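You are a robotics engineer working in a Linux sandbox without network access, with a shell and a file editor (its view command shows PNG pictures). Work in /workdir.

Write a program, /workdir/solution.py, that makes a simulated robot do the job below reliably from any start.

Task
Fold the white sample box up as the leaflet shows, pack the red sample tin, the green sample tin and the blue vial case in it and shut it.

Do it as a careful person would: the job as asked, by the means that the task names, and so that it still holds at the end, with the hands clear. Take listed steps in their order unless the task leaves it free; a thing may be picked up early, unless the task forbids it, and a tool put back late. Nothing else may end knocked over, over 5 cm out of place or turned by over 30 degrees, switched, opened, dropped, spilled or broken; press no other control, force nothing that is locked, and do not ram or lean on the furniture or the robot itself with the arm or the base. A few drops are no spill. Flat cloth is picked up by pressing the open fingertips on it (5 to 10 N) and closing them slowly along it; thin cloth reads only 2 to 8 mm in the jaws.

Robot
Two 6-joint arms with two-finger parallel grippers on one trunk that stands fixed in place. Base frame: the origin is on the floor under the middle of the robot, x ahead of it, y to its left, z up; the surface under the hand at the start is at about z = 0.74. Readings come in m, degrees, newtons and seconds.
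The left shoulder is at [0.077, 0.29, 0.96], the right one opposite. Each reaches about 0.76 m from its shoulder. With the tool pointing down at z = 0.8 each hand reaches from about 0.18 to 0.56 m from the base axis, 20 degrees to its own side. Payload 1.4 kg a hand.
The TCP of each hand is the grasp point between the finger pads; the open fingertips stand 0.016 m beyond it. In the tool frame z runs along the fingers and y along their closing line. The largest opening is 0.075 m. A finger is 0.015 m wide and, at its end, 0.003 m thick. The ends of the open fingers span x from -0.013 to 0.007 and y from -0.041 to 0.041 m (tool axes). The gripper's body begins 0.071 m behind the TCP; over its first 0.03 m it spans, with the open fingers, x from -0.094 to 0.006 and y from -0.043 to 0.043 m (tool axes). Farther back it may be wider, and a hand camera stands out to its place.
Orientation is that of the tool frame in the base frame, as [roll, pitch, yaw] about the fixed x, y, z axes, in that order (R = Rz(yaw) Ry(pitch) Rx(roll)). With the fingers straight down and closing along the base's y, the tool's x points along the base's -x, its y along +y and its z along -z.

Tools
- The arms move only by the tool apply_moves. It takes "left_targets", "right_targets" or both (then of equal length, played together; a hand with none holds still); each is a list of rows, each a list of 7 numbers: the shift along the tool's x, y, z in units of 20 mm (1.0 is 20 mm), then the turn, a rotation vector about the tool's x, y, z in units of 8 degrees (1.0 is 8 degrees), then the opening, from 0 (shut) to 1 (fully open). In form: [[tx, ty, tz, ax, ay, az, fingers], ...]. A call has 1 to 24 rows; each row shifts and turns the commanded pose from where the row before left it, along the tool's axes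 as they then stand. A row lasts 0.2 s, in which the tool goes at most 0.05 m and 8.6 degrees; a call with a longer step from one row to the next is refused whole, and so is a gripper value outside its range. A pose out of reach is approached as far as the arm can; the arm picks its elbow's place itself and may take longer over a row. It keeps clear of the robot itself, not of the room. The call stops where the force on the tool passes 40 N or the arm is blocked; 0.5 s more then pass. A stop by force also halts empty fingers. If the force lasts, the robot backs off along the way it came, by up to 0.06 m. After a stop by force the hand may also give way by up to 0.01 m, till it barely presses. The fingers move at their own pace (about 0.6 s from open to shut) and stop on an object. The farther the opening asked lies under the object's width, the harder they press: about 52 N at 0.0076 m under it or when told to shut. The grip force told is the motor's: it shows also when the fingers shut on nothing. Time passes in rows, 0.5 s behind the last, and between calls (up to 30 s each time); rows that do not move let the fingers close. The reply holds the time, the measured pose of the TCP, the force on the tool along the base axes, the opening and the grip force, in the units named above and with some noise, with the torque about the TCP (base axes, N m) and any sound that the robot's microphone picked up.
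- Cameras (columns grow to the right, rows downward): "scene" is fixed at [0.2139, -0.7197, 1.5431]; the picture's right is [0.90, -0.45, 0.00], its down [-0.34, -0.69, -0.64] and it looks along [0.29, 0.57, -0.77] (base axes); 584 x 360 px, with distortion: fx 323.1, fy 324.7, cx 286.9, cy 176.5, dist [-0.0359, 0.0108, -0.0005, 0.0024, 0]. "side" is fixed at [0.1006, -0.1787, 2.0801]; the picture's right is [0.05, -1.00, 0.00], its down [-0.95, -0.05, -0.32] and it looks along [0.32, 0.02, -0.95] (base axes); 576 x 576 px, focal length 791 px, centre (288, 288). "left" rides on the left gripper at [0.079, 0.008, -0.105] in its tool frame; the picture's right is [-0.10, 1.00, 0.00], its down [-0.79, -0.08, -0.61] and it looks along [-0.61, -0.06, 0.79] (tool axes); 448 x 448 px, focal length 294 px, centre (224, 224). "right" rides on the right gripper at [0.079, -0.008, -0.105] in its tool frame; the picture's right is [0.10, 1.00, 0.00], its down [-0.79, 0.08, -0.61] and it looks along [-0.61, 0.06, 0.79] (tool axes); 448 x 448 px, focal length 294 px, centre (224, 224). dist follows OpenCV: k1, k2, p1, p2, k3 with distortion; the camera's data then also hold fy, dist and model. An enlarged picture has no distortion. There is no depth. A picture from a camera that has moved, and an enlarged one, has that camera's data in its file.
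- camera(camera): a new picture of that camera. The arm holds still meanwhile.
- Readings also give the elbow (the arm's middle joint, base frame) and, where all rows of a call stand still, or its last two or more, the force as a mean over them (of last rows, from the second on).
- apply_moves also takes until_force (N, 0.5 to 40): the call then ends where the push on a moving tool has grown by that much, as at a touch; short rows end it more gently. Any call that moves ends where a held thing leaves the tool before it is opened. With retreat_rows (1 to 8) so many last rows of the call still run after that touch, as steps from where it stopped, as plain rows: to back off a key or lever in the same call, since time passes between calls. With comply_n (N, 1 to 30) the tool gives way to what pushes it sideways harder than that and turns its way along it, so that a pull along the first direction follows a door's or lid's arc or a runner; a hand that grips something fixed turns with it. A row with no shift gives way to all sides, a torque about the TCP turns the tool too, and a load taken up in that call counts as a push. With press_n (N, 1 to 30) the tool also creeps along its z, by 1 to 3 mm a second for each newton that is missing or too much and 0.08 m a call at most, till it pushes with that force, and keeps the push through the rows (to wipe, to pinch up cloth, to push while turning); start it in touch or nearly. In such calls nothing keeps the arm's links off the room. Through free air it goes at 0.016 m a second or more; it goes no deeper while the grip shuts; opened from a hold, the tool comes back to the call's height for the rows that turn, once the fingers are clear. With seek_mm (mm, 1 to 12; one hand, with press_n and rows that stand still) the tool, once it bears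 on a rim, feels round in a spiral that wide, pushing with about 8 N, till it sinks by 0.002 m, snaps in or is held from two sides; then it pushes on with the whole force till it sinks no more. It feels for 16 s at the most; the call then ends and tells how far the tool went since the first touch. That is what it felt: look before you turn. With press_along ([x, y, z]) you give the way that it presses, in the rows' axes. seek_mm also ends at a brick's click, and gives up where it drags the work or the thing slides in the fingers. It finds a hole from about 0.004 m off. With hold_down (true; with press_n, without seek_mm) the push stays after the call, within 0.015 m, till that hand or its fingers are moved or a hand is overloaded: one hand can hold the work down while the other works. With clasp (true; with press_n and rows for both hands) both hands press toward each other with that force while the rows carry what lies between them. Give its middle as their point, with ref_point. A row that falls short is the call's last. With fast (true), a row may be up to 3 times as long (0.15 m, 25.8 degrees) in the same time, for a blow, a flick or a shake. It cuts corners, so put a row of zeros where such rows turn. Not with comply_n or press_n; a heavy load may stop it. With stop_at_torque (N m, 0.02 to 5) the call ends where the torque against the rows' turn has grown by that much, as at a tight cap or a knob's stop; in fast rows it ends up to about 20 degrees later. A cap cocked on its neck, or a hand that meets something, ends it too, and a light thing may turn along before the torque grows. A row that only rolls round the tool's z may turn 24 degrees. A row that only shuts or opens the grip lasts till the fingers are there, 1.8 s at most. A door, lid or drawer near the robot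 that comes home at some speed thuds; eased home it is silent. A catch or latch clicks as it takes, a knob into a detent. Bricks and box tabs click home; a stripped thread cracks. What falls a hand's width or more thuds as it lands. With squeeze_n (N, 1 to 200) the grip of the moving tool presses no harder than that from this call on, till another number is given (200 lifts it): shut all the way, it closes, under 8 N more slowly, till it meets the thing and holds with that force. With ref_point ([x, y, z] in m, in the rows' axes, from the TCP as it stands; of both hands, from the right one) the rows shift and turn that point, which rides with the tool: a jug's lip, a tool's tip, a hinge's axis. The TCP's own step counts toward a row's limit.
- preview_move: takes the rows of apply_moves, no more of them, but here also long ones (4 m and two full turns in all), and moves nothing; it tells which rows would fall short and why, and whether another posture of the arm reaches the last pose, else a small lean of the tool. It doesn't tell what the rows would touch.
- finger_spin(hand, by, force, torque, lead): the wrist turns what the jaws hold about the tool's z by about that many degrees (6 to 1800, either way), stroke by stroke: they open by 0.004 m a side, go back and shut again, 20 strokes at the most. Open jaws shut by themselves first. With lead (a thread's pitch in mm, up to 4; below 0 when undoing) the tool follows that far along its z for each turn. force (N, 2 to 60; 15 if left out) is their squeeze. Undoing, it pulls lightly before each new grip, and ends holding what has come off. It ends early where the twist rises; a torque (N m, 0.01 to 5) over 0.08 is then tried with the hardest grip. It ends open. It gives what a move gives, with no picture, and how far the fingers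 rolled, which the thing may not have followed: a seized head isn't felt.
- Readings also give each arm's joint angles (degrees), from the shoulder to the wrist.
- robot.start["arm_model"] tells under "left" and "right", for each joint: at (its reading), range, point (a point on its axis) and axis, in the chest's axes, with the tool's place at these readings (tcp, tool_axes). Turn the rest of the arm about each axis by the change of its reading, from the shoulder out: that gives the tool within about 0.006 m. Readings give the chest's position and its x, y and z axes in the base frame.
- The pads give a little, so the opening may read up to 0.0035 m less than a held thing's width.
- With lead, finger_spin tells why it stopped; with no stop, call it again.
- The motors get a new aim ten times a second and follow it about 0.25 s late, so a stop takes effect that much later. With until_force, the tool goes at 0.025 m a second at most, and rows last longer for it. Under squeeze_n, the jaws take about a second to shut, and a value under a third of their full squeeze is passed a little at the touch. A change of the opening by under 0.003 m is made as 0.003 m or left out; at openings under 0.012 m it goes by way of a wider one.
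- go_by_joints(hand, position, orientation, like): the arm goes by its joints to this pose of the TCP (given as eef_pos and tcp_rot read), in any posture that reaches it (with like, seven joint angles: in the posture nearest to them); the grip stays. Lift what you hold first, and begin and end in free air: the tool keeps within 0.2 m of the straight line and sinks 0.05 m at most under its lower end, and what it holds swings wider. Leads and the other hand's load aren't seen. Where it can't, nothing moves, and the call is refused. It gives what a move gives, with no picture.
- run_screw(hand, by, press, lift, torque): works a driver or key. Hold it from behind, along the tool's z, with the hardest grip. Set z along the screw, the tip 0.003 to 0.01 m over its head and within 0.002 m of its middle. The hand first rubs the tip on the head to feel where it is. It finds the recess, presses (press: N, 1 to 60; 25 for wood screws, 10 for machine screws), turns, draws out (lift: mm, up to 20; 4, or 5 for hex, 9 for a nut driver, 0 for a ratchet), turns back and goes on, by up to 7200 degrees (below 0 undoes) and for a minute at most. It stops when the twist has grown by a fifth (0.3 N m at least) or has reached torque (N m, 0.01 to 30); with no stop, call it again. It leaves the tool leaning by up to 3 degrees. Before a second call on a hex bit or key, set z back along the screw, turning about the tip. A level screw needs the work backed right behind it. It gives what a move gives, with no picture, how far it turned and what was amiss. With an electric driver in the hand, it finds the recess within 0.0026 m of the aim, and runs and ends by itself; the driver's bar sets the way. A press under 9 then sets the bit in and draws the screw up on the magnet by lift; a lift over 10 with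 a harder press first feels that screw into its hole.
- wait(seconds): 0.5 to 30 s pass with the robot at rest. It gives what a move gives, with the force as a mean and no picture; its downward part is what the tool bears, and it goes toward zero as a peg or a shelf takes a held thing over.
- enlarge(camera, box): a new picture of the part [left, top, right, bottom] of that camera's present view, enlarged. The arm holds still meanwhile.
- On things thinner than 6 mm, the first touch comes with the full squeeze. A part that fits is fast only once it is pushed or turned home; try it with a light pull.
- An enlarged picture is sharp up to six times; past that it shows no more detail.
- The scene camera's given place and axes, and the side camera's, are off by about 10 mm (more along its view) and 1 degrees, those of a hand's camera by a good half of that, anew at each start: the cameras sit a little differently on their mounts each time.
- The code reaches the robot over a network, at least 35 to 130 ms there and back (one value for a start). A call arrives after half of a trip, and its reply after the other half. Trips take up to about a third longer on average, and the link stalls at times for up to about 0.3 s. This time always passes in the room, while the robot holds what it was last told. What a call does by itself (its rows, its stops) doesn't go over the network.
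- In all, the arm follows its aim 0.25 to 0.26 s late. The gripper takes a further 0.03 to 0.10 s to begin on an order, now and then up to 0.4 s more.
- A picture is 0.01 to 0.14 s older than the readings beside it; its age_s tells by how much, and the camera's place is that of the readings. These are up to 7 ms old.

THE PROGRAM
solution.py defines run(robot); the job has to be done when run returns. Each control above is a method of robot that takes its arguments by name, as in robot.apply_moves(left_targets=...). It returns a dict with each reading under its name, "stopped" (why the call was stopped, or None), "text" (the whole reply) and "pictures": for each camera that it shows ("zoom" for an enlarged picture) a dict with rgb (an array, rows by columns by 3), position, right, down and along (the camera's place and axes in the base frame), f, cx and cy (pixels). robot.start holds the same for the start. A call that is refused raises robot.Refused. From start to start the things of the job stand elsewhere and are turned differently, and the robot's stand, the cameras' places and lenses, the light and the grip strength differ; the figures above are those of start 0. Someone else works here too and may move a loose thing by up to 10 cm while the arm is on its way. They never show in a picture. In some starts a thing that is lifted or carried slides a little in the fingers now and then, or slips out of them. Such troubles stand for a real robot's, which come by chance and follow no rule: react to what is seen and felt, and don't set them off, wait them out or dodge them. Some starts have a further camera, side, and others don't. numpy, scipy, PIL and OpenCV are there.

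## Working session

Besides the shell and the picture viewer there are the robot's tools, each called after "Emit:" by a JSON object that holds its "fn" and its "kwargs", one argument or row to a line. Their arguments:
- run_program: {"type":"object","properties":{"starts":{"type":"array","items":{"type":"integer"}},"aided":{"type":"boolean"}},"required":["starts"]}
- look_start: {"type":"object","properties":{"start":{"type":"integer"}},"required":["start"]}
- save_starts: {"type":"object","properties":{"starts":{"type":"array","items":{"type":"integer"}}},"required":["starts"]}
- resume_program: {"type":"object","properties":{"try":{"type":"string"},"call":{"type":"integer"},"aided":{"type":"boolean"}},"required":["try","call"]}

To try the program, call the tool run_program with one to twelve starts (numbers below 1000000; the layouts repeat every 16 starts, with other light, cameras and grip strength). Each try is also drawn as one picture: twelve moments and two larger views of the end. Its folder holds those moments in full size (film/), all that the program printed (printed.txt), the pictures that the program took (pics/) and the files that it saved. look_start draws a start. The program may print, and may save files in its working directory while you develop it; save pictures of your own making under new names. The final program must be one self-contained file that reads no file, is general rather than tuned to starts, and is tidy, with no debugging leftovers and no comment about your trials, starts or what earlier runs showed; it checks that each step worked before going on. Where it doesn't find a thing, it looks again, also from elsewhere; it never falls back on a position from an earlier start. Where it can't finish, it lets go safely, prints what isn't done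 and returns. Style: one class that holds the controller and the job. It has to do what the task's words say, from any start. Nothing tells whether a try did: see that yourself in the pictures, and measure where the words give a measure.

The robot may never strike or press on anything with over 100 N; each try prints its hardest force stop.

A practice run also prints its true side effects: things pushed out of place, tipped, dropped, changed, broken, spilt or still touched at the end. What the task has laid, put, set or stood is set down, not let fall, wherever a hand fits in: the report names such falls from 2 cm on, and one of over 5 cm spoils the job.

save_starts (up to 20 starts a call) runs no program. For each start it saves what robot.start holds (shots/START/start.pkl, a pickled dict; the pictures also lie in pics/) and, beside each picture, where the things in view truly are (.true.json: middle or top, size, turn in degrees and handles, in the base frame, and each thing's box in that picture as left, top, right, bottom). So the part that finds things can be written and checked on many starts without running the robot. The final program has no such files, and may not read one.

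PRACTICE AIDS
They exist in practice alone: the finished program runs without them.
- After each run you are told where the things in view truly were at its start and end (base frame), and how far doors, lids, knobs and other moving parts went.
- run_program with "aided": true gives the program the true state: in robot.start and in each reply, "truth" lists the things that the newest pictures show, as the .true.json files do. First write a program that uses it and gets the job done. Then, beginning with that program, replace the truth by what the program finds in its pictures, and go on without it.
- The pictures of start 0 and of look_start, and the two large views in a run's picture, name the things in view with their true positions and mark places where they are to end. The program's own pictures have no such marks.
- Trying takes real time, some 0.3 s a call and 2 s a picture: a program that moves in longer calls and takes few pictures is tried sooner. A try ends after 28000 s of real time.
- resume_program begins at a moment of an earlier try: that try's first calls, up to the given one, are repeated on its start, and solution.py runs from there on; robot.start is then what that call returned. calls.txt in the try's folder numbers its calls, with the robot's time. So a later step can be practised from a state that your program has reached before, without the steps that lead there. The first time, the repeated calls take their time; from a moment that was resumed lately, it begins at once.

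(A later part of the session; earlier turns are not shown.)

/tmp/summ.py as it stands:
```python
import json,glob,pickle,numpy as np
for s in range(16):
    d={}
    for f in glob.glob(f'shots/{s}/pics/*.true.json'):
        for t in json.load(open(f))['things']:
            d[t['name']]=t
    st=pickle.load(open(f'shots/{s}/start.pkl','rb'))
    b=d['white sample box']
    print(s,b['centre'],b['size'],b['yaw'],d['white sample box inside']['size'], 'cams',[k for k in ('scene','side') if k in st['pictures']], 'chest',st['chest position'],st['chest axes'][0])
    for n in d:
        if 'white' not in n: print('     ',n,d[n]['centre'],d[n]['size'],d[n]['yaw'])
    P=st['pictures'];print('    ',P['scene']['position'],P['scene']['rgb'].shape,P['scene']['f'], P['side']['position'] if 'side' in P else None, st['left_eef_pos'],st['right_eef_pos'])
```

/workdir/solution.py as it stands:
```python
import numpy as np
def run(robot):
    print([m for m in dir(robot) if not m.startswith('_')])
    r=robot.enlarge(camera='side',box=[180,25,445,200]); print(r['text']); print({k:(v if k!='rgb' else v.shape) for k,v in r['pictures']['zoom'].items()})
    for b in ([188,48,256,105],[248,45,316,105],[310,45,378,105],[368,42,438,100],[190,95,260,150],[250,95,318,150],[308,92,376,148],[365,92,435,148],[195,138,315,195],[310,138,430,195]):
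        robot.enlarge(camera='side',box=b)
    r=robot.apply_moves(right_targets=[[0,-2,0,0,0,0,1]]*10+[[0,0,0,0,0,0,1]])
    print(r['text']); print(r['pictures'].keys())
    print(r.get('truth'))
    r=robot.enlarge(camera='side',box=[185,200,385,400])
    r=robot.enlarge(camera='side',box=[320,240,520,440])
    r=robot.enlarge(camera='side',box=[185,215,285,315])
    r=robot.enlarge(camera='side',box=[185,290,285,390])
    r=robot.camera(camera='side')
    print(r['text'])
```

Emit:
{"fn": "run_program", "kwargs": {
  "starts": [0],
  "aided": true
}}

```text
start 0: the program ran to its end; ended at 4 s after 17 calls; force stops 0; side effects: none; picture: runs/002_start0/film.png
truly, at the start (base frame, m): white sample box middle [0.515, -0.199, 0.741], turned 166.0 degrees; red sample tin middle [0.554, 0.121, 0.75], turned 42.0 degrees; white sample box inside top [0.515, -0.201, 0.743], turned 166.0 degrees; green sample tin middle [0.47, 0.084, 0.75], turned 9.0 degrees; blue vial case middle [0.654, 0.147, 0.75], turned -45.0 degrees; white sample box right side middle [0.407, -0.172, 0.741], turned to 0.0 degrees (shut 90.0, open 0.0); white sample box right front ear middle [0.434, -0.068, 0.741], turned to -0.0 degrees (shut 90.0, open 0.0); white sample box right back ear middle [0.382, -0.274, 0.741], turned to 0.0 degrees (shut 90.0, open 0.0); white sample box front wall middle [0.541, -0.096, 0.741], turned to -0.0 degrees (shut 90.0, open 0.0); white sample box wall top middle [0.548, -0.069, 0.741], turned to -0.0 degrees (shut 90.0, open 0.0); white sample box inner wall middle [0.555, -0.042, 0.741], turned to 0.0 degrees (shut 90.0, open 0.0); white sample box back wall middle [0.489, -0.302, 0.741], turned to -0.0 degrees (shut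 90.0, open 0.0); white sample box right lid wing middle [0.366, -0.378, 0.741], turned to 0.0 degrees (shut 90.0, open 0.0); white sample box lid middle [0.464, -0.4, 0.741], turned to 0.0 degrees (shut 90.0, open 0.0); white sample box left side middle [0.623, -0.226, 0.741], turned to 0.0 degrees (shut 90.0, open 0.0); white sample box left front ear middle [0.649, -0.122, 0.741], turned to -0.0 degrees (shut 90.0, open 0.0)
truly, at the end (base frame, m): white sample box middle [0.515, -0.199, 0.741], turned 166.0 degrees; red sample tin middle [0.554, 0.121, 0.75], turned 42.0 degrees; white sample box inside top [0.515, -0.201, 0.743], turned 166.0 degrees; green sample tin middle [0.47, 0.084, 0.75], turned 9.0 degrees; blue vial case middle [0.654, 0.147, 0.75], turned -45.0 degrees; white sample box lid flap middle [0.441, -0.494, 0.741], turned to 0.0 degrees (shut 90.0, open 0.0); white sample box right lid wing middle [0.366, -0.378, 0.741], turned to 0.0 degrees (shut 90.0, open 0.0); white sample box lid middle [0.464, -0.4, 0.741], turned to 0.0 degrees (shut 90.0, open 0.0); white sample box right back ear middle [0.382, -0.274, 0.741], turned to 0.0 degrees (shut 90.0, open 0.0); white sample box left lid wing middle [0.561, -0.428, 0.741], turned to 0.0 degrees (shut 90.0, open 0.0); white sample box right front ear middle [0.434, -0.068, 0.741], turned to -0.0 degrees (shut 90.0, open 0.0); white sample box back wall middle [0.489, -0.302, 0.741], turned to -0.0 degrees (shut 90.0, open 0.0); white sample box inner wall middle [0.555, -0.042, 0.741], turned to 0.0 degrees (shut 90.0, open 0.0); white sample box left back ear middle [0.597, -0.329, 0.741], turned to 0.0 degrees (shut 90.0, open 0.0); white sample box wall top middle [0.548, -0.069,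 0.741], turned to -0.0 degrees (shut 90.0, open 0.0); white sample box right side middle [0.407, -0.172, 0.741], turned to 0.0 degrees (shut 90.0, open 0.0)
truly, parts that move: white sample box right side turns from 90 (shut) to 0 (open) degrees: 0 at the start, 0 to 0 on the way, 0 at the end; white sample box right front ear turns from 90 (shut) to 0 (open) degrees: -0 at the start, -0 to -0 on the way, -0 at the end; white sample box right back ear turns from 90 (shut) to 0 (open) degrees: 0 at the start, 0 to 0 on the way, 0 at the end; white sample box front wall turns from 90 (shut) to 0 (open) degrees: -0 at the start, -0 to -0 on the way, -0 at the end; white sample box wall top turns from 90 (shut) to 0 (open) degrees: -0 at the start, -0 to -0 on the way, -0 at the end; white sample box inner wall turns from 90 (shut) to 0 (open) degrees: 0 at the start, 0 to 0 on the way, 0 at the end; white sample box back wall turns from 90 (shut) to 0 (open) degrees: -0 at the start, -0 to -0 on the way, -0 at the end; white sample box right lid wing turns from 90 (shut) to 0 (open) degrees: 0 at the start, 0 to 0 on the way, 0 at the end
 'centre': [0.654, 0.147, 0.75], 'size': [0.075, 0.042, 0.021], 'yaw': -45.0, 'tilt': 0, 'foot_top_z': [0.74, 0.761]}, {'name': 'white sample box lid flap', 'centre': [0.441, -0.494, 0.741], 'handles': [[0.438, -0.506, 0.741]], 'moves': 'turns', 'axis': [-0.97, 0.24, 0.0], 'pivot': [0.446, -0.474, 0.741], 'now': 0.0, 'shut_open': [90.0, 0.0]}, {'name': 'white sample box right lid wing', 'centre': [0.366, -0.378, 0.741], 'handles': [[0.349, -0.386, 0.741]], 'moves': 'turns', 'axis': [0.24, 0.97, 0.0], 'pivot': [0.385, -0.38, 0.741], 'now': 0.0, 'shut_open': [90.0, 0.0]}, {'name': 'white sample box lid', 'centre': [0.464, -0.4, 0.741],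 'moves': 'turns', 'axis': [-0.97, 0.24, 0.0], 'pivot': [0.483, -0.326, 0.741], 'now': 0.0, 'shut_open': [90.0, 0.0]}, {'name': 'white sample box right back ear', 'centre': [0.382, -0.274, 0.741], 'handles': [[0.38, -0.296, 0.741]], 'moves': 'turns', 'axis': [-0.97, 0.24, 0.0], 'pivot': [0.387, -0.248, 0.741], 'now': 0.0, 'shut_open': [90.0, 0.0]}, {'name': 'white sample box left lid wing', 'centre': [0.561, -0.428, 0.741], 'handles': [[0.572, -0.442, 0.741]], 'moves': 'turns', 'axis': [-0.24, -0.97, 0.0], 'pivot': [0.544, -0.42, 0.741], 'now': 0.0, 'shut_open': [90.0, 0.0]}, {'name': 'white sample box right front ear', 'centre': [0.434, -0.068, 0.741], 'handles': [[0.443, -0.047, 0.741]], 'moves': 'turns', 'axis': [0.97, -0.24, 0.0], 'pivot': [0.426, -0.096, 0.741], 'now': -0.0, 'shut_open': [90.0, 0.0]}, {'name': 'white sample box back wall', 'centre': [0.489, -0.302, 0.741], 'moves': 'turns', 'axis': [-0.97, 0.24, 0.0], 'pivot': [0.495, -0.278, 0.741], 'now': -0.0, 'shut_open': [90.0, 0.0]}, {'name': 'white sample box inner wall', 'centre': [0.555, -0.042, 0.741], 'handles': [[0.558, -0.027, 0.741]], 'moves': 'turns', 'axis': [0.97, -0.24, 0.0], 'pivot': [0.549, -0.066, 0.741], 'now': 0.0, 'shut_open': [90.0, 0.0]}, {'name': 'white sample box left back ear', 'centre': [0.597, -0.329, 0.741], 'handles': [[0.582, -0.347, 0.741]], 'moves': 'turns', 'axis': [-0.97, 0.24, 0.0], 'pivot': [0.604, -0.302, 0.741], 'now': 0.0, 'shut_open': [90.0, 0.0]}, {'name': 'white sample box wall top', 'centre': [0.548, -0.069, 0.741], 'moves': 'turns', 'axis': [0.97, -0.24, 0.0], 'pivot': [0.547, -0.072, 0.741], 'now': -0.0, 'shut_open': [90.0, 0.0]}, {'name': 'white sample box right side', 'centre': [0.407, -0.172, 0.741], 'moves': 'turns', 'axis': [0.24, 0.97, 0.0], 'pivot': [0.431, -0.178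, 0.741], 'now': 0.0, 'shut_open': [90.0, 0.0]}]
taken
```

```bash
cd /workdir; ls -R runs | head -80; head -c 5000 runs/002_start0/printed.txt; cat runs/002_start0/calls.txt
```

```text
runs:
002_start0

runs/002_start0:
calls.txt
film
film.png
pics
printed.txt
solution.py

runs/002_start0/film:
00_0s.png
01_0s.png
02_0s.png
03_0s.png
04_0s.png
05_0s.png
06_4s.png
07_4s.png
08_4s.png
09_4s.png
10_4s.png
11_4s.png

runs/002_start0/pics:
000_left.json
000_left.png
000_right.json
000_right.png
000_scene.json
000_scene.png
000_side.json
000_side.png
001_zoom.json
001_zoom.png
002_zoom.json
002_zoom.png
003_zoom.json
003_zoom.png
004_zoom.json
004_zoom.png
005_zoom.json
005_zoom.png
006_zoom.json
006_zoom.png
007_zoom.json
007_zoom.png
008_zoom.json
008_zoom.png
009_zoom.json
009_zoom.png
010_zoom.json
010_zoom.png
011_zoom.json
011_zoom.png
013_zoom.json
013_zoom.png
014_zoom.json
014_zoom.png
015_zoom.json
015_zoom.png
016_zoom.json
016_zoom.png
017_side.json
017_side.png
['Refused', 'start']
2.17 times; it has an f, cx and cy of its own
{'position': array([ 0.1006, -0.1787,  2.0801]), 'right': array([ 0.0521, -0.9986,  0.    ]), 'down': array([-0.9458, -0.0493, -0.3211]), 'along': array([ 0.3206,  0.0167, -0.9471]), 'f': 1719.9, 'cx': 234.7, 'cy': 626.0, 'age_s': 0.081, 'rgb': (576, 576, 3)}
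time_s: 3.8
left_eef_pos: [0.3036, 0.138, 0.9741]
left_tcp_rot: [-179.5, -0.3, 179.8]
left_wrist_force: [-0.9, 0.3, 0.5]
left_torque: [-0.02, 0.02, 0.03]
left_width: 0.075
left_grip_force: 0.0
left_joint angles: [29.1, 12.7, 0.0, 91.8, 75.5, 89.4, 28.9]
left_elbow: [0.1278, 0.2619, 1.2182]
right_eef_pos: [0.3137, -0.5129, 0.949]
right_tcp_rot: [-179.9, 0.2, 179.8]
right_wrist_force: [-3.5, 4.4, -1.4]
right_torque: [-0.01, -0.04, -0.04]
right_width: 0.075
right_grip_force: 0.1
right_joint angles: [-35.6, 20.7, 0.0, 87.0, 72.0, 90.0, -35.4]
right_elbow: [0.1519, -0.3661, 1.2069]
right joints allow a turn about the tool's z of: [160.0, -80.0]
chest position: [-0.0, 0.0, 0.9601]
chest axes: [[1.0, 0.0, 0.0], [0.0, 1.0, 0.0], [0.0, 0.0, 1.0]]
dict_keys([])
[{'name': 'white sample box', 'centre': [0.515, -0.199, 0.741], 'size': [0.173, 0.163, 0.003], 'yaw': 166.0, 'tilt': 0, 'foot_top_z': [0.74, 0.743]}, {'name': 'red sample tin', 'centre': [0.554, 0.121, 0.75], 'size': [0.049, 0.049, 0.021], 'yaw': 42.0, 'tilt': 0, 'foot_top_z': [0.74, 0.761]}, {'name': 'white sample box inside', 'top': [0.515, -0.201, 0.743], 'size': [0.146, 0.126], 'yaw': 166.0}, {'name': 'green sample tin', 'centre': [0.47, 0.084, 0.75], 'size': [0.049, 0.049, 0.021], 'yaw': 9.0, 'tilt': 0, 'foot_top_z': [0.74, 0.761]}, {'name': 'blue vial case', 'centre': [0.654, 0.147, 0.75], 'size': [0.075, 0.042, 0.021], 'yaw': -45.0, 'tilt': 0, 'foot_top_z': [0.74, 0.761]}, {'name': 'white sample box lid flap', 'centre': [0.441, -0.494, 0.741], 'handles': [[0.438, -0.506, 0.741]], 'moves': 'turns', 'axis': [-0.97, 0.24, 0.0], 'pivot': [0.446, -0.474, 0.741], 'now': 0.0, 'shut_open': [90.0, 0.0]}, {'name': 'white sample box right lid wing', 'centre': [0.366, -0.378, 0.741], 'handles': [[0.349, -0.386, 0.741]], 'moves':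 'turns', 'axis': [0.24, 0.97, 0.0], 'pivot': [0.385, -0.38, 0.741], 'now': 0.0, 'shut_open': [90.0, 0.0]}, {'name': 'white sample box lid', 'centre': [0.464, -0.4, 0.741], 'moves': 'turns', 'axis': [-0.97, 0.24, 0.0], 'pivot': [0.483, -0.326, 0.741], 'now': 0.0, 'shut_open': [90.0, 0.0]}, {'name': 'white sample box right back ear', 'centre': [0.382, -0.274, 0.741], 'handles': [[0.38, -0.296, 0.741]], 'moves': 'turns', 'axis': [-0.97, 0.24, 0.0], 'pivot': [0.387, -0.248, 0.741], 'now': 0.0, 'shut_open': [90.0, 0.0]}, {'name': 'white sample box left lid wing', 'centre': [0.561, -0.428, 0.741], 'handles': [[0.572, -0.442, 0.741]], 'moves': 'turns', 'axis': [-0.24, -0.97, 0.0], 'pivot': [0.544, -0.42, 0.741], 'now': 0.0, 'shut_open': [90.0, 0.0]}, {'name': 'white sample box right front ear', 'centre': [0.434, -0.068, 0.741], 'handles': [[0.443, -0.047, 0.741]], 'moves': 'turns', 'axis': [0.97, -0.24, 0.0], 'pivot': [0.426, -0.096, 0.741], 'now': -0.0, 'shut_open': [90.0, 0.0]}, {'name': 'white sample box back wall', 'centre': [0.489, -0.302, 0.741], 'moves': 'turns', 'axis': [-0.97, 0.24, 0.0], 'pivot': [0.495, -0.278, 0.741], 'now': -0.0, 'shut_open': [90.0, 0.0]}, {'name': 'white sample box inner wall', 'centre': [0.555, -0.042, 0.741], 'handles': [[0.558, -0.027, 0.741]], 'moves': 'turns', 'axis': [0.97, -0.24, 0.0], 'pivot': [0.549, -0.066, 0.741], 'now': 0.0, 'shut_open': [90.0, 0.0]}, {'name': 'white sample box left back ear', 'centre': [0.597, -0.329, 0.741], 'handles': [[0.582, -0.347, 0.741]], 'moves': 'turns', 'axis': [-0.97, 0.24, 0.0], 'pivot': [0.604, -0.302, 0.741], 'now': 0.0, 'shut_open': [90.0, 0.0]}, {'name': 'white sample box wall top', 'centre': [0.548, -0.069, 0.741], 'moves': 'turns', 'axis': [0.97, -0.24, 0.0], 'pivot': [0.547, -0.072, 0.741], 'now':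 -0.0, 'shut_open': [90.0, 0.0]}, {'name': 'white sample box right side', 'centre': [0.407, -0.172, 0.741], 'moves': 'turns', 'axis': [0.24, 0.97, 0.0], 'pivot': [0.431, -0.178, 0.741], 'now': 0.0, 'shut_open': [90.0, 0.0]}]
taken
1 0.2 s enlarge
2 0.3 s enlarge
3 0.4 s enlarge
4 0.5 s enlarge
5 0.5 s enlarge
6 0.6 s enlarge
7 0.7 s enlarge
8 0.8 s enlarge
9 0.9 s enlarge
10 0.9 s enlarge
11 1.0 s enlarge
12 3.8 s apply_moves
13 4.0 s enlarge
14 4.1 s enlarge
15 4.2 s enlarge
16 4.3 s enlarge
17 4.3 s camera
```

```bash
cd /workdir; cat > mont.py <<'E'
import sys
from PIL import Image, ImageDraw
out=sys.argv[1]; cols=int(sys.argv[2]); w=int(sys.argv[3]); fs=sys.argv[4:]
ims=[Image.open(f).convert('RGB') for f in fs]
ims=[i.resize((w,int(i.height*w/i.width)),Image.LANCZOS) for i in ims]
h=max(i.height for i in ims)
M=Image.new('RGB',(w*cols,h*((len(ims)+cols-1)//cols)))
for k,i in enumerate(ims):
    ImageDraw.Draw(i).text((3,3),fs[k].split('/')[-1],fill=(255,255,0))
    M.paste(i,(k%cols*w,k//cols*h))
M.save(out)
E
P=runs/002_start0/pics; python3 mont.py v/a.png 3 576 $P/00[2-7]_zoom.png; python3 mont.py v/b.png 2 576 $P/00[89]_zoom.png $P/01[01]_zoom.png;  python3 mont.py v/c.png 2 800 $P/01[3-6]_zoom.png
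```

```text
(no output)
```

View /workdir/v/a.png

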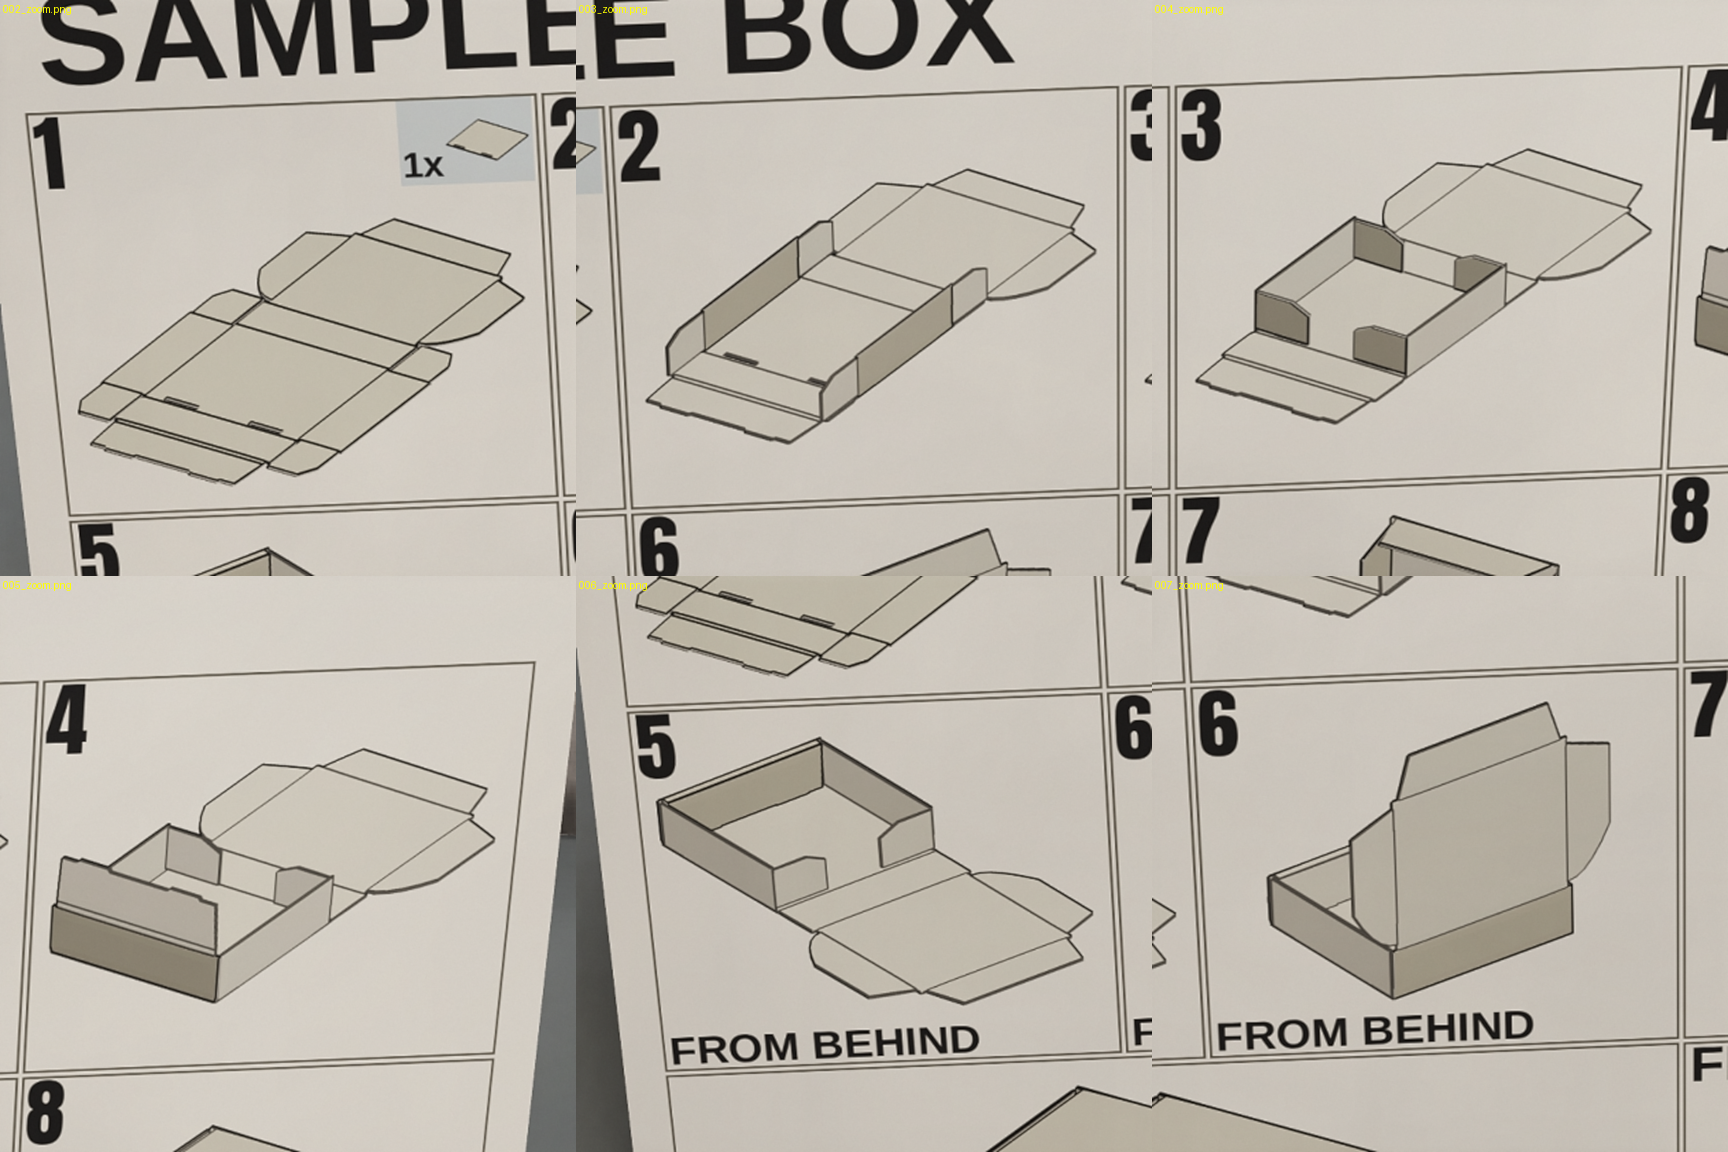

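View /workdir/v/b.png

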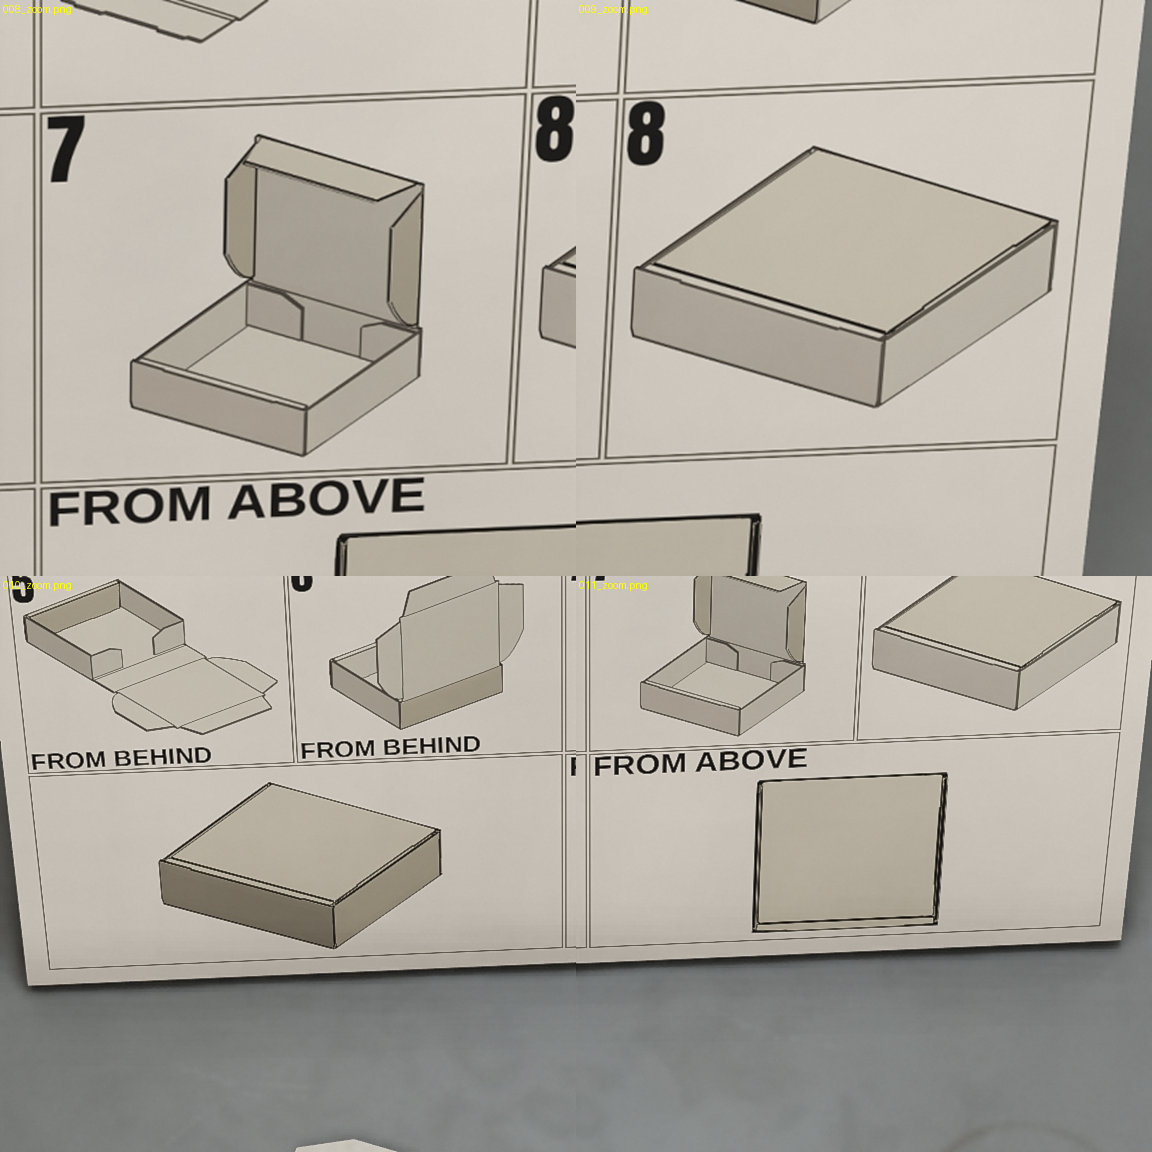

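View /workdir/v/c.png

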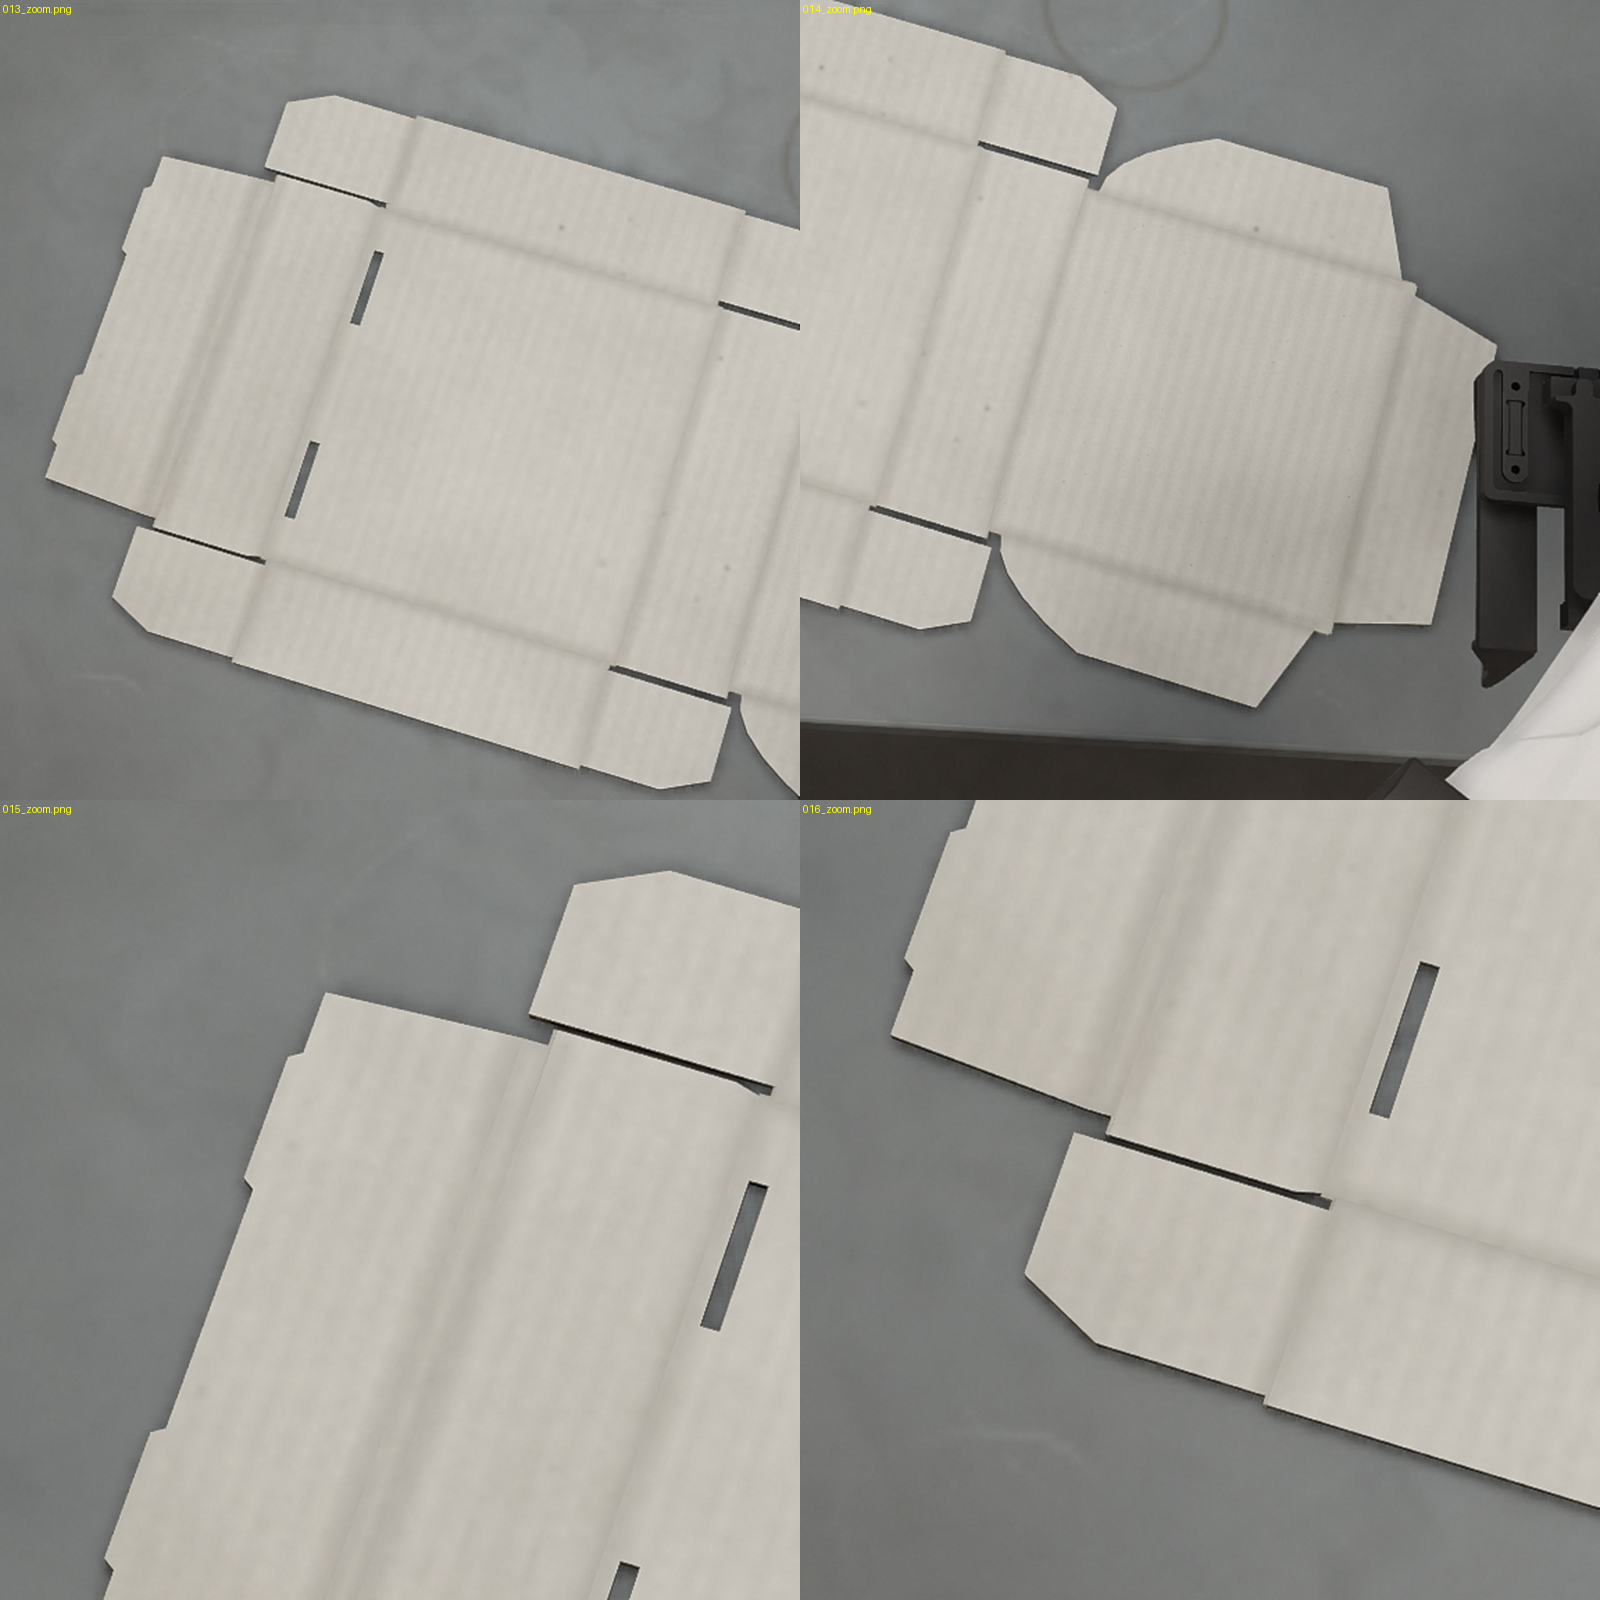

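Emit:
{"fn": "save_starts", "kwargs": {
  "starts": [16,33,50,67,84,101,118,135,1000,2001,30002,400003,500012,77773,999998,123455]
}}

```text
shots/16: start.pkl, pics/000_scene.true.json, pics/000_right.true.json, pics/000_left.true.json, pics/000_side.true.json
shots/33: start.pkl, pics/000_scene.true.json, pics/000_right.true.json, pics/000_left.true.json, pics/000_side.true.json
shots/50: start.pkl, pics/000_scene.true.json, pics/000_right.true.json, pics/000_left.true.json, pics/000_side.true.json
shots/67: start.pkl, pics/000_scene.true.json, pics/000_right.true.json, pics/000_left.true.json, pics/000_side.true.json
shots/84: start.pkl, pics/000_scene.true.json, pics/000_right.true.json, pics/000_left.true.json, pics/000_side.true.json
shots/101: start.pkl, pics/000_scene.true.json, pics/000_right.true.json, pics/000_left.true.json, pics/000_side.true.json
shots/118: start.pkl, pics/000_scene.true.json, pics/000_right.true.json, pics/000_left.true.json, pics/000_side.true.json
shots/135: start.pkl, pics/000_scene.true.json, pics/000_right.true.json, pics/000_left.true.json, pics/000_side.true.json
shots/1000: start.pkl, pics/000_scene.true.json, pics/000_right.true.json, pics/000_left.true.json, pics/000_side.true.json
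shots/2001: start.pkl, pics/000_scene.true.json, pics/000_right.true.json, pics/000_left.true.json, pics/000_side.true.json
shots/30002: start.pkl, pics/000_scene.true.json, pics/000_right.true.json, pics/000_left.true.json, pics/000_side.true.json
shots/400003: start.pkl, pics/000_scene.true.json, pics/000_right.true.json, pics/000_left.true.json, pics/000_side.true.json
shots/500012: start.pkl, pics/000_scene.true.json, pics/000_right.true.json, pics/000_left.true.json, pics/000_side.true.json
shots/77773: start.pkl, pics/000_scene.true.json, pics/000_right.true.json, pics/000_left.true.json, pics/000_side.true.json
shots/999998: start.pkl, pics/000_scene.true.json, pics/000_right.true.json, pics/000_left.true.json, pics/000_side.true.json
shots/123455: start.pkl, pics/000_scene.true.json, pics/000_right.true.json, pics/000_left.true.json, pics/000_side.true.json
```

```bash
cd /workdir; python3 -m pip list 2>/dev/null | head -40; which gcc g++ cc
```

```text
which: no gcc in (/usr/local/sbin:/usr/local/bin:/usr/sbin:/usr/bin:/sbin:/bin)
which: no g++ in (/usr/local/sbin:/usr/local/bin:/usr/sbin:/usr/bin:/sbin:/bin)
which: no cc in (/usr/local/sbin:/usr/local/bin:/usr/sbin:/usr/bin:/sbin:/bin)
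```

```bash
cd /workdir; python3 -c "
import numpy,scipy,cv2,PIL;print(numpy.__version__,scipy.__version__,cv2.__version__,PIL.__version__)
try:
    import matplotlib; print('mpl')
except Exception as e: print(e)"
sed -i 's/for s in range(16)/for s in [16, 33, 50, 67, 84, 101, 118, 135, 1000, 2001, 30002, 400003, 500012, 77773, 999998, 123455]/' /tmp/summ.py; python3 /tmp/summ.py | grep -v -e tin -e vial | cut -c1-170
```

```text
2.3.5 1.16.1 4.12.0 12.3.0
No module named 'matplotlib'
16 [0.515, -0.199, 0.741] [0.173, 0.163, 0.003] 166.0 [0.146, 0.126] cams ['scene', 'side'] chest [-0.0, -0.0002, 0.9599] [1.0, -0.0004, 0.0]
     [ 0.3557 -0.6693  1.6266] (360, 584, 3) 314.4 [ 0.6373 -0.1084  1.78  ] [0.3093, 0.1265, 0.986] [0.3145, -0.104, 0.9517]
33 [0.413, -0.06, 0.741] [0.173, 0.163, 0.003] -168.0 [0.146, 0.126] cams ['scene', 'side'] chest [-0.0001, 0.0001, 0.9598] [1.0, 0.0, 0.0]
     [ 0.3303 -0.7324  1.4577] (360, 584, 3) 355.3 [0.5572 0.0454 1.774 ] [0.3178, 0.2342, 0.9506] [0.266, -0.0531, 0.9511]
50 [0.46, -0.203, 0.741] [0.173, 0.163, 0.003] -164.0 [0.146, 0.126] cams ['scene', 'side'] chest [0.0002, -0.0001, 0.9599] [1.0, -0.0004, 0.0]
     [ 0.4012 -0.8042  1.4969] (360, 584, 3) 337.1 [ 0.0177 -0.2732  2.1312] [0.3527, 0.4824, 0.9539] [0.3308, -0.2139, 0.9739]
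67 [0.458, -0.235, 0.741] [0.173, 0.163, 0.003] 169.0 [0.146, 0.126] cams ['scene', 'side'] chest [-0.0002, 0.0001, 0.96] [1.0, -0.0004, 0.0]
     [ 0.261  -0.7633  1.5519] (360, 584, 3) 321.0 [ 0.6964 -0.237   1.7492] [0.2629, 0.0805, 0.9915] [0.3541, -0.1712, 0.9514]
84 [0.446, -0.243, 0.741] [0.173, 0.163, 0.003] -157.0 [0.146, 0.126] cams ['scene', 'side'] chest [0.0001, 0.0002, 0.9601] [1.0, -0.0004, 0.0]
     [-0.1932 -1.3497  1.8751] (360, 584, 3) 467.8 [0.6825 0.2173 1.7993] [0.2862, 0.4231, 0.9706] [0.3529, -0.2321, 0.9497]
101 [0.492, -0.259, 0.741] [0.173, 0.163, 0.003] -179.0 [0.146, 0.126] cams ['scene', 'side'] chest [-0.0001, 0.0001, 0.9601] [1.0, -0.0004, 0.0]
     [-0.0091 -1.471   1.8171] (360, 584, 3) 467.8 [ 0.2934 -0.2988  1.849 ] [0.2896, 0.4157, 0.9745] [0.3347, -0.2797, 0.9729]
118 [0.353, -0.139, 0.741] [0.173, 0.163, 0.003] -156.0 [0.146, 0.126] cams ['scene', 'side'] chest [0.0001, 0.0001, 0.96] [1.0, -0.0004, 0.0]
     [-0.0114 -0.6627  1.4061] (360, 584, 3) 377.6 [ 0.6307 -0.1558  1.7515] [0.3412, 0.1949, 0.9509] [0.3066, -0.1259, 0.9513]
135 [0.459, -0.033, 0.741] [0.173, 0.163, 0.003] -174.0 [0.146, 0.126] cams ['scene', 'side'] chest [-0.0003, 0.0001, 0.9601] [1.0, -0.0004, 0.0]
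     [ 0.2825 -0.6247  1.5561] (360, 584, 3) 427.4 [0.6874 0.0192 1.7639] [0.3317, 0.2106, 0.9503] [0.3072, -0.1283, 1.0054]
1000 [0.507, -0.041, 0.741] [0.173, 0.163, 0.003] -151.0 [0.146, 0.126] cams ['scene', 'side'] chest [-0.0001, -0.0, 0.9599] [1.0, -0.0004, 0.0]
     [ 0.5201 -0.6697  1.4421] (360, 584, 3) 345.9 [ 0.2954 -0.0392  1.7356] [0.3532, 0.2484, 0.9509] [0.2687, -0.0359, 0.9507]
2001 [0.413, -0.06, 0.741] [0.173, 0.163, 0.003] -168.0 [0.146, 0.126] cams ['scene', 'side'] chest [0.0001, -0.0002, 0.96] [1.0, -0.0004, 0.0]
     [ 0.3369 -0.9914  1.6691] (360, 584, 3) 467.8 [0.5063 0.2178 1.832 ] [0.2286, 0.4963, 0.9782] [0.2657, -0.0557, 1.0021]
30002 [0.46, -0.203, 0.741] [0.173, 0.163, 0.003] -164.0 [0.146, 0.126] cams ['scene', 'side'] chest [0.0, 0.0, 0.9599] [1.0, -0.0004, 0.0]
     [-0.     -1.0999  2.1589] (360, 584, 3) 467.8 [ 0.5733 -0.0094  1.7461] [0.3128, 0.1102, 0.993] [0.3536, -0.1719, 0.9508]
400003 [0.458, -0.235, 0.741] [0.173, 0.163, 0.003] 169.0 [0.146, 0.126] cams ['scene', 'side'] chest [0.0001, -0.0001, 0.96] [1.0, -0.0004, 0.0]
     [ 0.0528 -1.009   1.7474] (360, 584, 3) 455.6 [ 0.2014 -0.406   1.7476] [0.3116, 0.1139, 0.9777] [0.3529, -0.1734, 0.9512]
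500012 [0.407, -0.133, 0.741] [0.173, 0.163, 0.003] 153.0 [0.146, 0.126] cams ['scene', 'side'] chest [-0.0001, 0.0002, 0.9598] [1.0, -0.0004, 0.0]
     [ 0.0397 -0.7671  1.3848] (360, 584, 3) 386.5 [ 0.4725 -0.0028  1.8797] [0.2399, 0.4895, 1.0043] [0.3202, -0.0879, 0.9513]
77773 [0.433, -0.218, 0.741] [0.173, 0.163, 0.003] 150.0 [0.146, 0.126] cams ['scene', 'side'] chest [-0.0002, -0.0, 0.9601] [1.0, -0.0004, 0.0]
     [0.0451 0.47   1.7309] (360, 584, 3) 372.9 [0.5541 0.0205 2.2747] [0.3476, 0.4964, 0.9513] [0.3698, -0.2438, 0.9501]
999998 [0.449, -0.041, 0.741] [0.173, 0.163, 0.003] 159.0 [0.146, 0.126] cams ['scene', 'side'] chest [0.0002, -0.0, 0.9602] [1.0, -0.0004, 0.0]
     [ 0.2796 -0.7631  1.3244] (360, 584, 3) 355.3 [ 0.1875 -0.213   1.7002] [0.3042, 0.2506, 0.9501] [0.2685, -0.0511, 0.9711]
123455 [0.353, -0.045, 0.741] [0.173, 0.163, 0.003] -172.0 [0.146, 0.126] cams ['scene', 'side'] chest [0.0, -0.0002, 0.9598] [1.0, -0.0004, 0.0]
     [ 0.4565 -0.7622  1.3218] (360, 584, 3) 374.1 [ 0.5352 -0.089   1.7435] [0.2821, 0.2783, 0.9505] [0.2667, -0.0423, 0.9514]
```

```bash
cd /workdir
cat > lib0.py <<'E'
import time, json
import numpy as np
from scipy.spatial.transform import Rotation as Rot
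np.set_printoptions(precision=4, suppress=True, linewidth=200)
def Rz(a): return Rot.from_euler('z',a,degrees=True).as_matrix()
def Ry(a): return Rot.from_euler('y',a,degrees=True).as_matrix()
def Rx(a): return Rot.from_euler('x',a,degrees=True).as_matrix()
def rv(R): return Rot.from_matrix(R).as_rotvec()
def rm(v): return Rot.from_rotvec(v).as_matrix()
DOWN=np.diag([-1.,1,-1])
def A(*x): return np.array(x,float)
class Base:
    def __init__(s,robot):
        s.robot=robot; s.r=robot.start; s.cmd={}; s.g={}; s.n=0
        for h in ('left','right'):
            s.cmd[h]=s.pose(h); s.g[h]=min(1,s.r[h+'_width']/0.075)
    def pose(s,h):
        return np.array(s.r[h+'_eef_pos']),Rot.from_euler('xyz',s.r[h+'_tcp_rot'],degrees=True).as_matrix()
    def call(s,name,**k):
        r=getattr(s.robot,name)(**k); s.n+=1
        if 'left_eef_pos' in r: s.r=r
        return r
    def joints(s,h,p,R,like=None):
        k={} if like is None else dict(like=like)
        r=s.call('go_by_joints',hand=h,position=[float(x) for x in p],orientation=Rot.from_matrix(R).as_euler('xyz',degrees=True).tolist(),**k)
        s.cmd[h]=(np.array(p,float),R); return r
    def path(s,left=None,right=None,**k):
        P={h:v for h,v in (('left',left),('right',right)) if v}
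        n=max(len(v) for v in P.values())
        for h in P: P[h]=list(P[h])+[P[h][-1]]*(n-len(P[h]))
        for i in range(0,n,24):
            a={}
            for h,v in P.items():
                rows=[]
                for p,R,g in v[i:i+24]:
                    p0,R0=s.cmd[h]
                    rows.append([*(R0.T@(p-p0)/0.02).tolist(),*(np.degrees(rv(R0.T@R))/8).tolist(),float(g)])
                    s.cmd[h]=(np.array(p,float),R); s.g[h]=g
                a[h+'_targets']=rows
            r=s.call('apply_moves',**a,**k)
            if r['stopped']: print('STOPPED',s.n,r['stopped']); return r
        return r
    def line(s,h,p=None,R=None,g=None,step=0.03,start=None):
        p0,R0,g0=start or (*s.cmd[h],s.g[h])
        p=p0 if p is None else np.array(p,float); R=R0 if R is None else R; g=g0 if g is None else g
        w=rv(R0.T@R); n=max(1,int(np.ceil(max(np.linalg.norm(p-p0)/step,np.degrees(np.linalg.norm(w))/8))))
        return [(p0+(p-p0)*t,R0@rm(w*t),g) for t in np.arange(1,n+1)/n]
    def go(s,h,p=None,R=None,g=None,step=0.03,**k):
        return s.path(**{h:s.line(h,p,R,g,step)},**k)
    def show(s,h,tag=''):
        p,R=s.pose(h); c,Rc=s.cmd[h]
        print(s.n,tag,h[0],'p',p,'err',np.round((p-c)*1000,1),'rot',np.round(np.degrees(rv(R@Rc.T)),1),'F',s.r[h+'_wrist_force'],'w',s.r[h+'_width'],'q',s.r[h+'_joint angles'])
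    def proj(s,pic,p):
        d=np.array(p)-pic['position']; z=d@pic['along']
        return A(pic['cx']+pic['f']*(d@pic['right'])/z,pic['cy']+pic['f']*(d@pic['down'])/z),z
    def zoom(s,cam,p,size):
        pic=s.robot.start['pictures'][cam]; uv,z=s.proj(pic,p); r=size/2*pic['f']/z
        H,W=pic['rgb'].shape[:2]; uv=np.clip(uv,r,A(W,H)-r)
        return s.call('enlarge',camera=cam,box=[int(uv[0]-r),int(uv[1]-r),int(uv[0]+r),int(uv[1]+r)])
E
cat > e1.py <<'E'
def run(robot):
    s=Base(robot); h='right'
    r=s.joints(h,A(.33,-.2,.95),DOWN); print(r['text']); s.show(h)
    s.joints('left',A(.3,.4,.95),DOWN)
    H=Ry(-90)@DOWN
    P=A(.55,-.12,.98)
    s.go(h,P,H); s.show(h); s.zoom('side',P-A(.07,0,0),.25)
    s.go(h,g=0); s.show(h);s.zoom('side',P-A(.07,0,0),.25);s.zoom('side',P-A(.02,0,0),.1); s.call('camera',camera='right')
    s.go(h,R=H@Rz(90)); s.show(h); s.zoom('side',P-A(.07,0,0),.25);s.zoom('side',P-A(.02,0,0),.1)
    s.go(h,R=H); s.go(h,A(.4,-.2,.9),DOWN); s.show(h)
    for d in (A(.03,0,0),A(-.03,0,0),A(0,.03,0),A(0,-.03,0),A(0,0,.03),A(0,0,-.03)):
        s.go(h,s.cmd[h][0]+d); s.show(h)
    s.go(h,A(.41,-.08,.80)); s.show(h)
    for z in np.arange(.775,.735,-.004):
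        s.go(h,A(.41,-.08,z)); s.show(h)
    s.call('camera',camera='right')
    s.go(h,A(.41,-.08,.8)); s.show(h)
    r=s.go(h,A(.41,-.08,.73),step=.005,until_force=5); s.show(h); print(r['text'])
    r=s.go(h); s.show(h)
    r=s.go(h,s.cmd[h][0]+A(0,0,.05)); s.show(h)
    print(time.time()-T0)
T0=time.time()
E
cat lib0.py e1.py > solution.py
```

```text
(no output)
```

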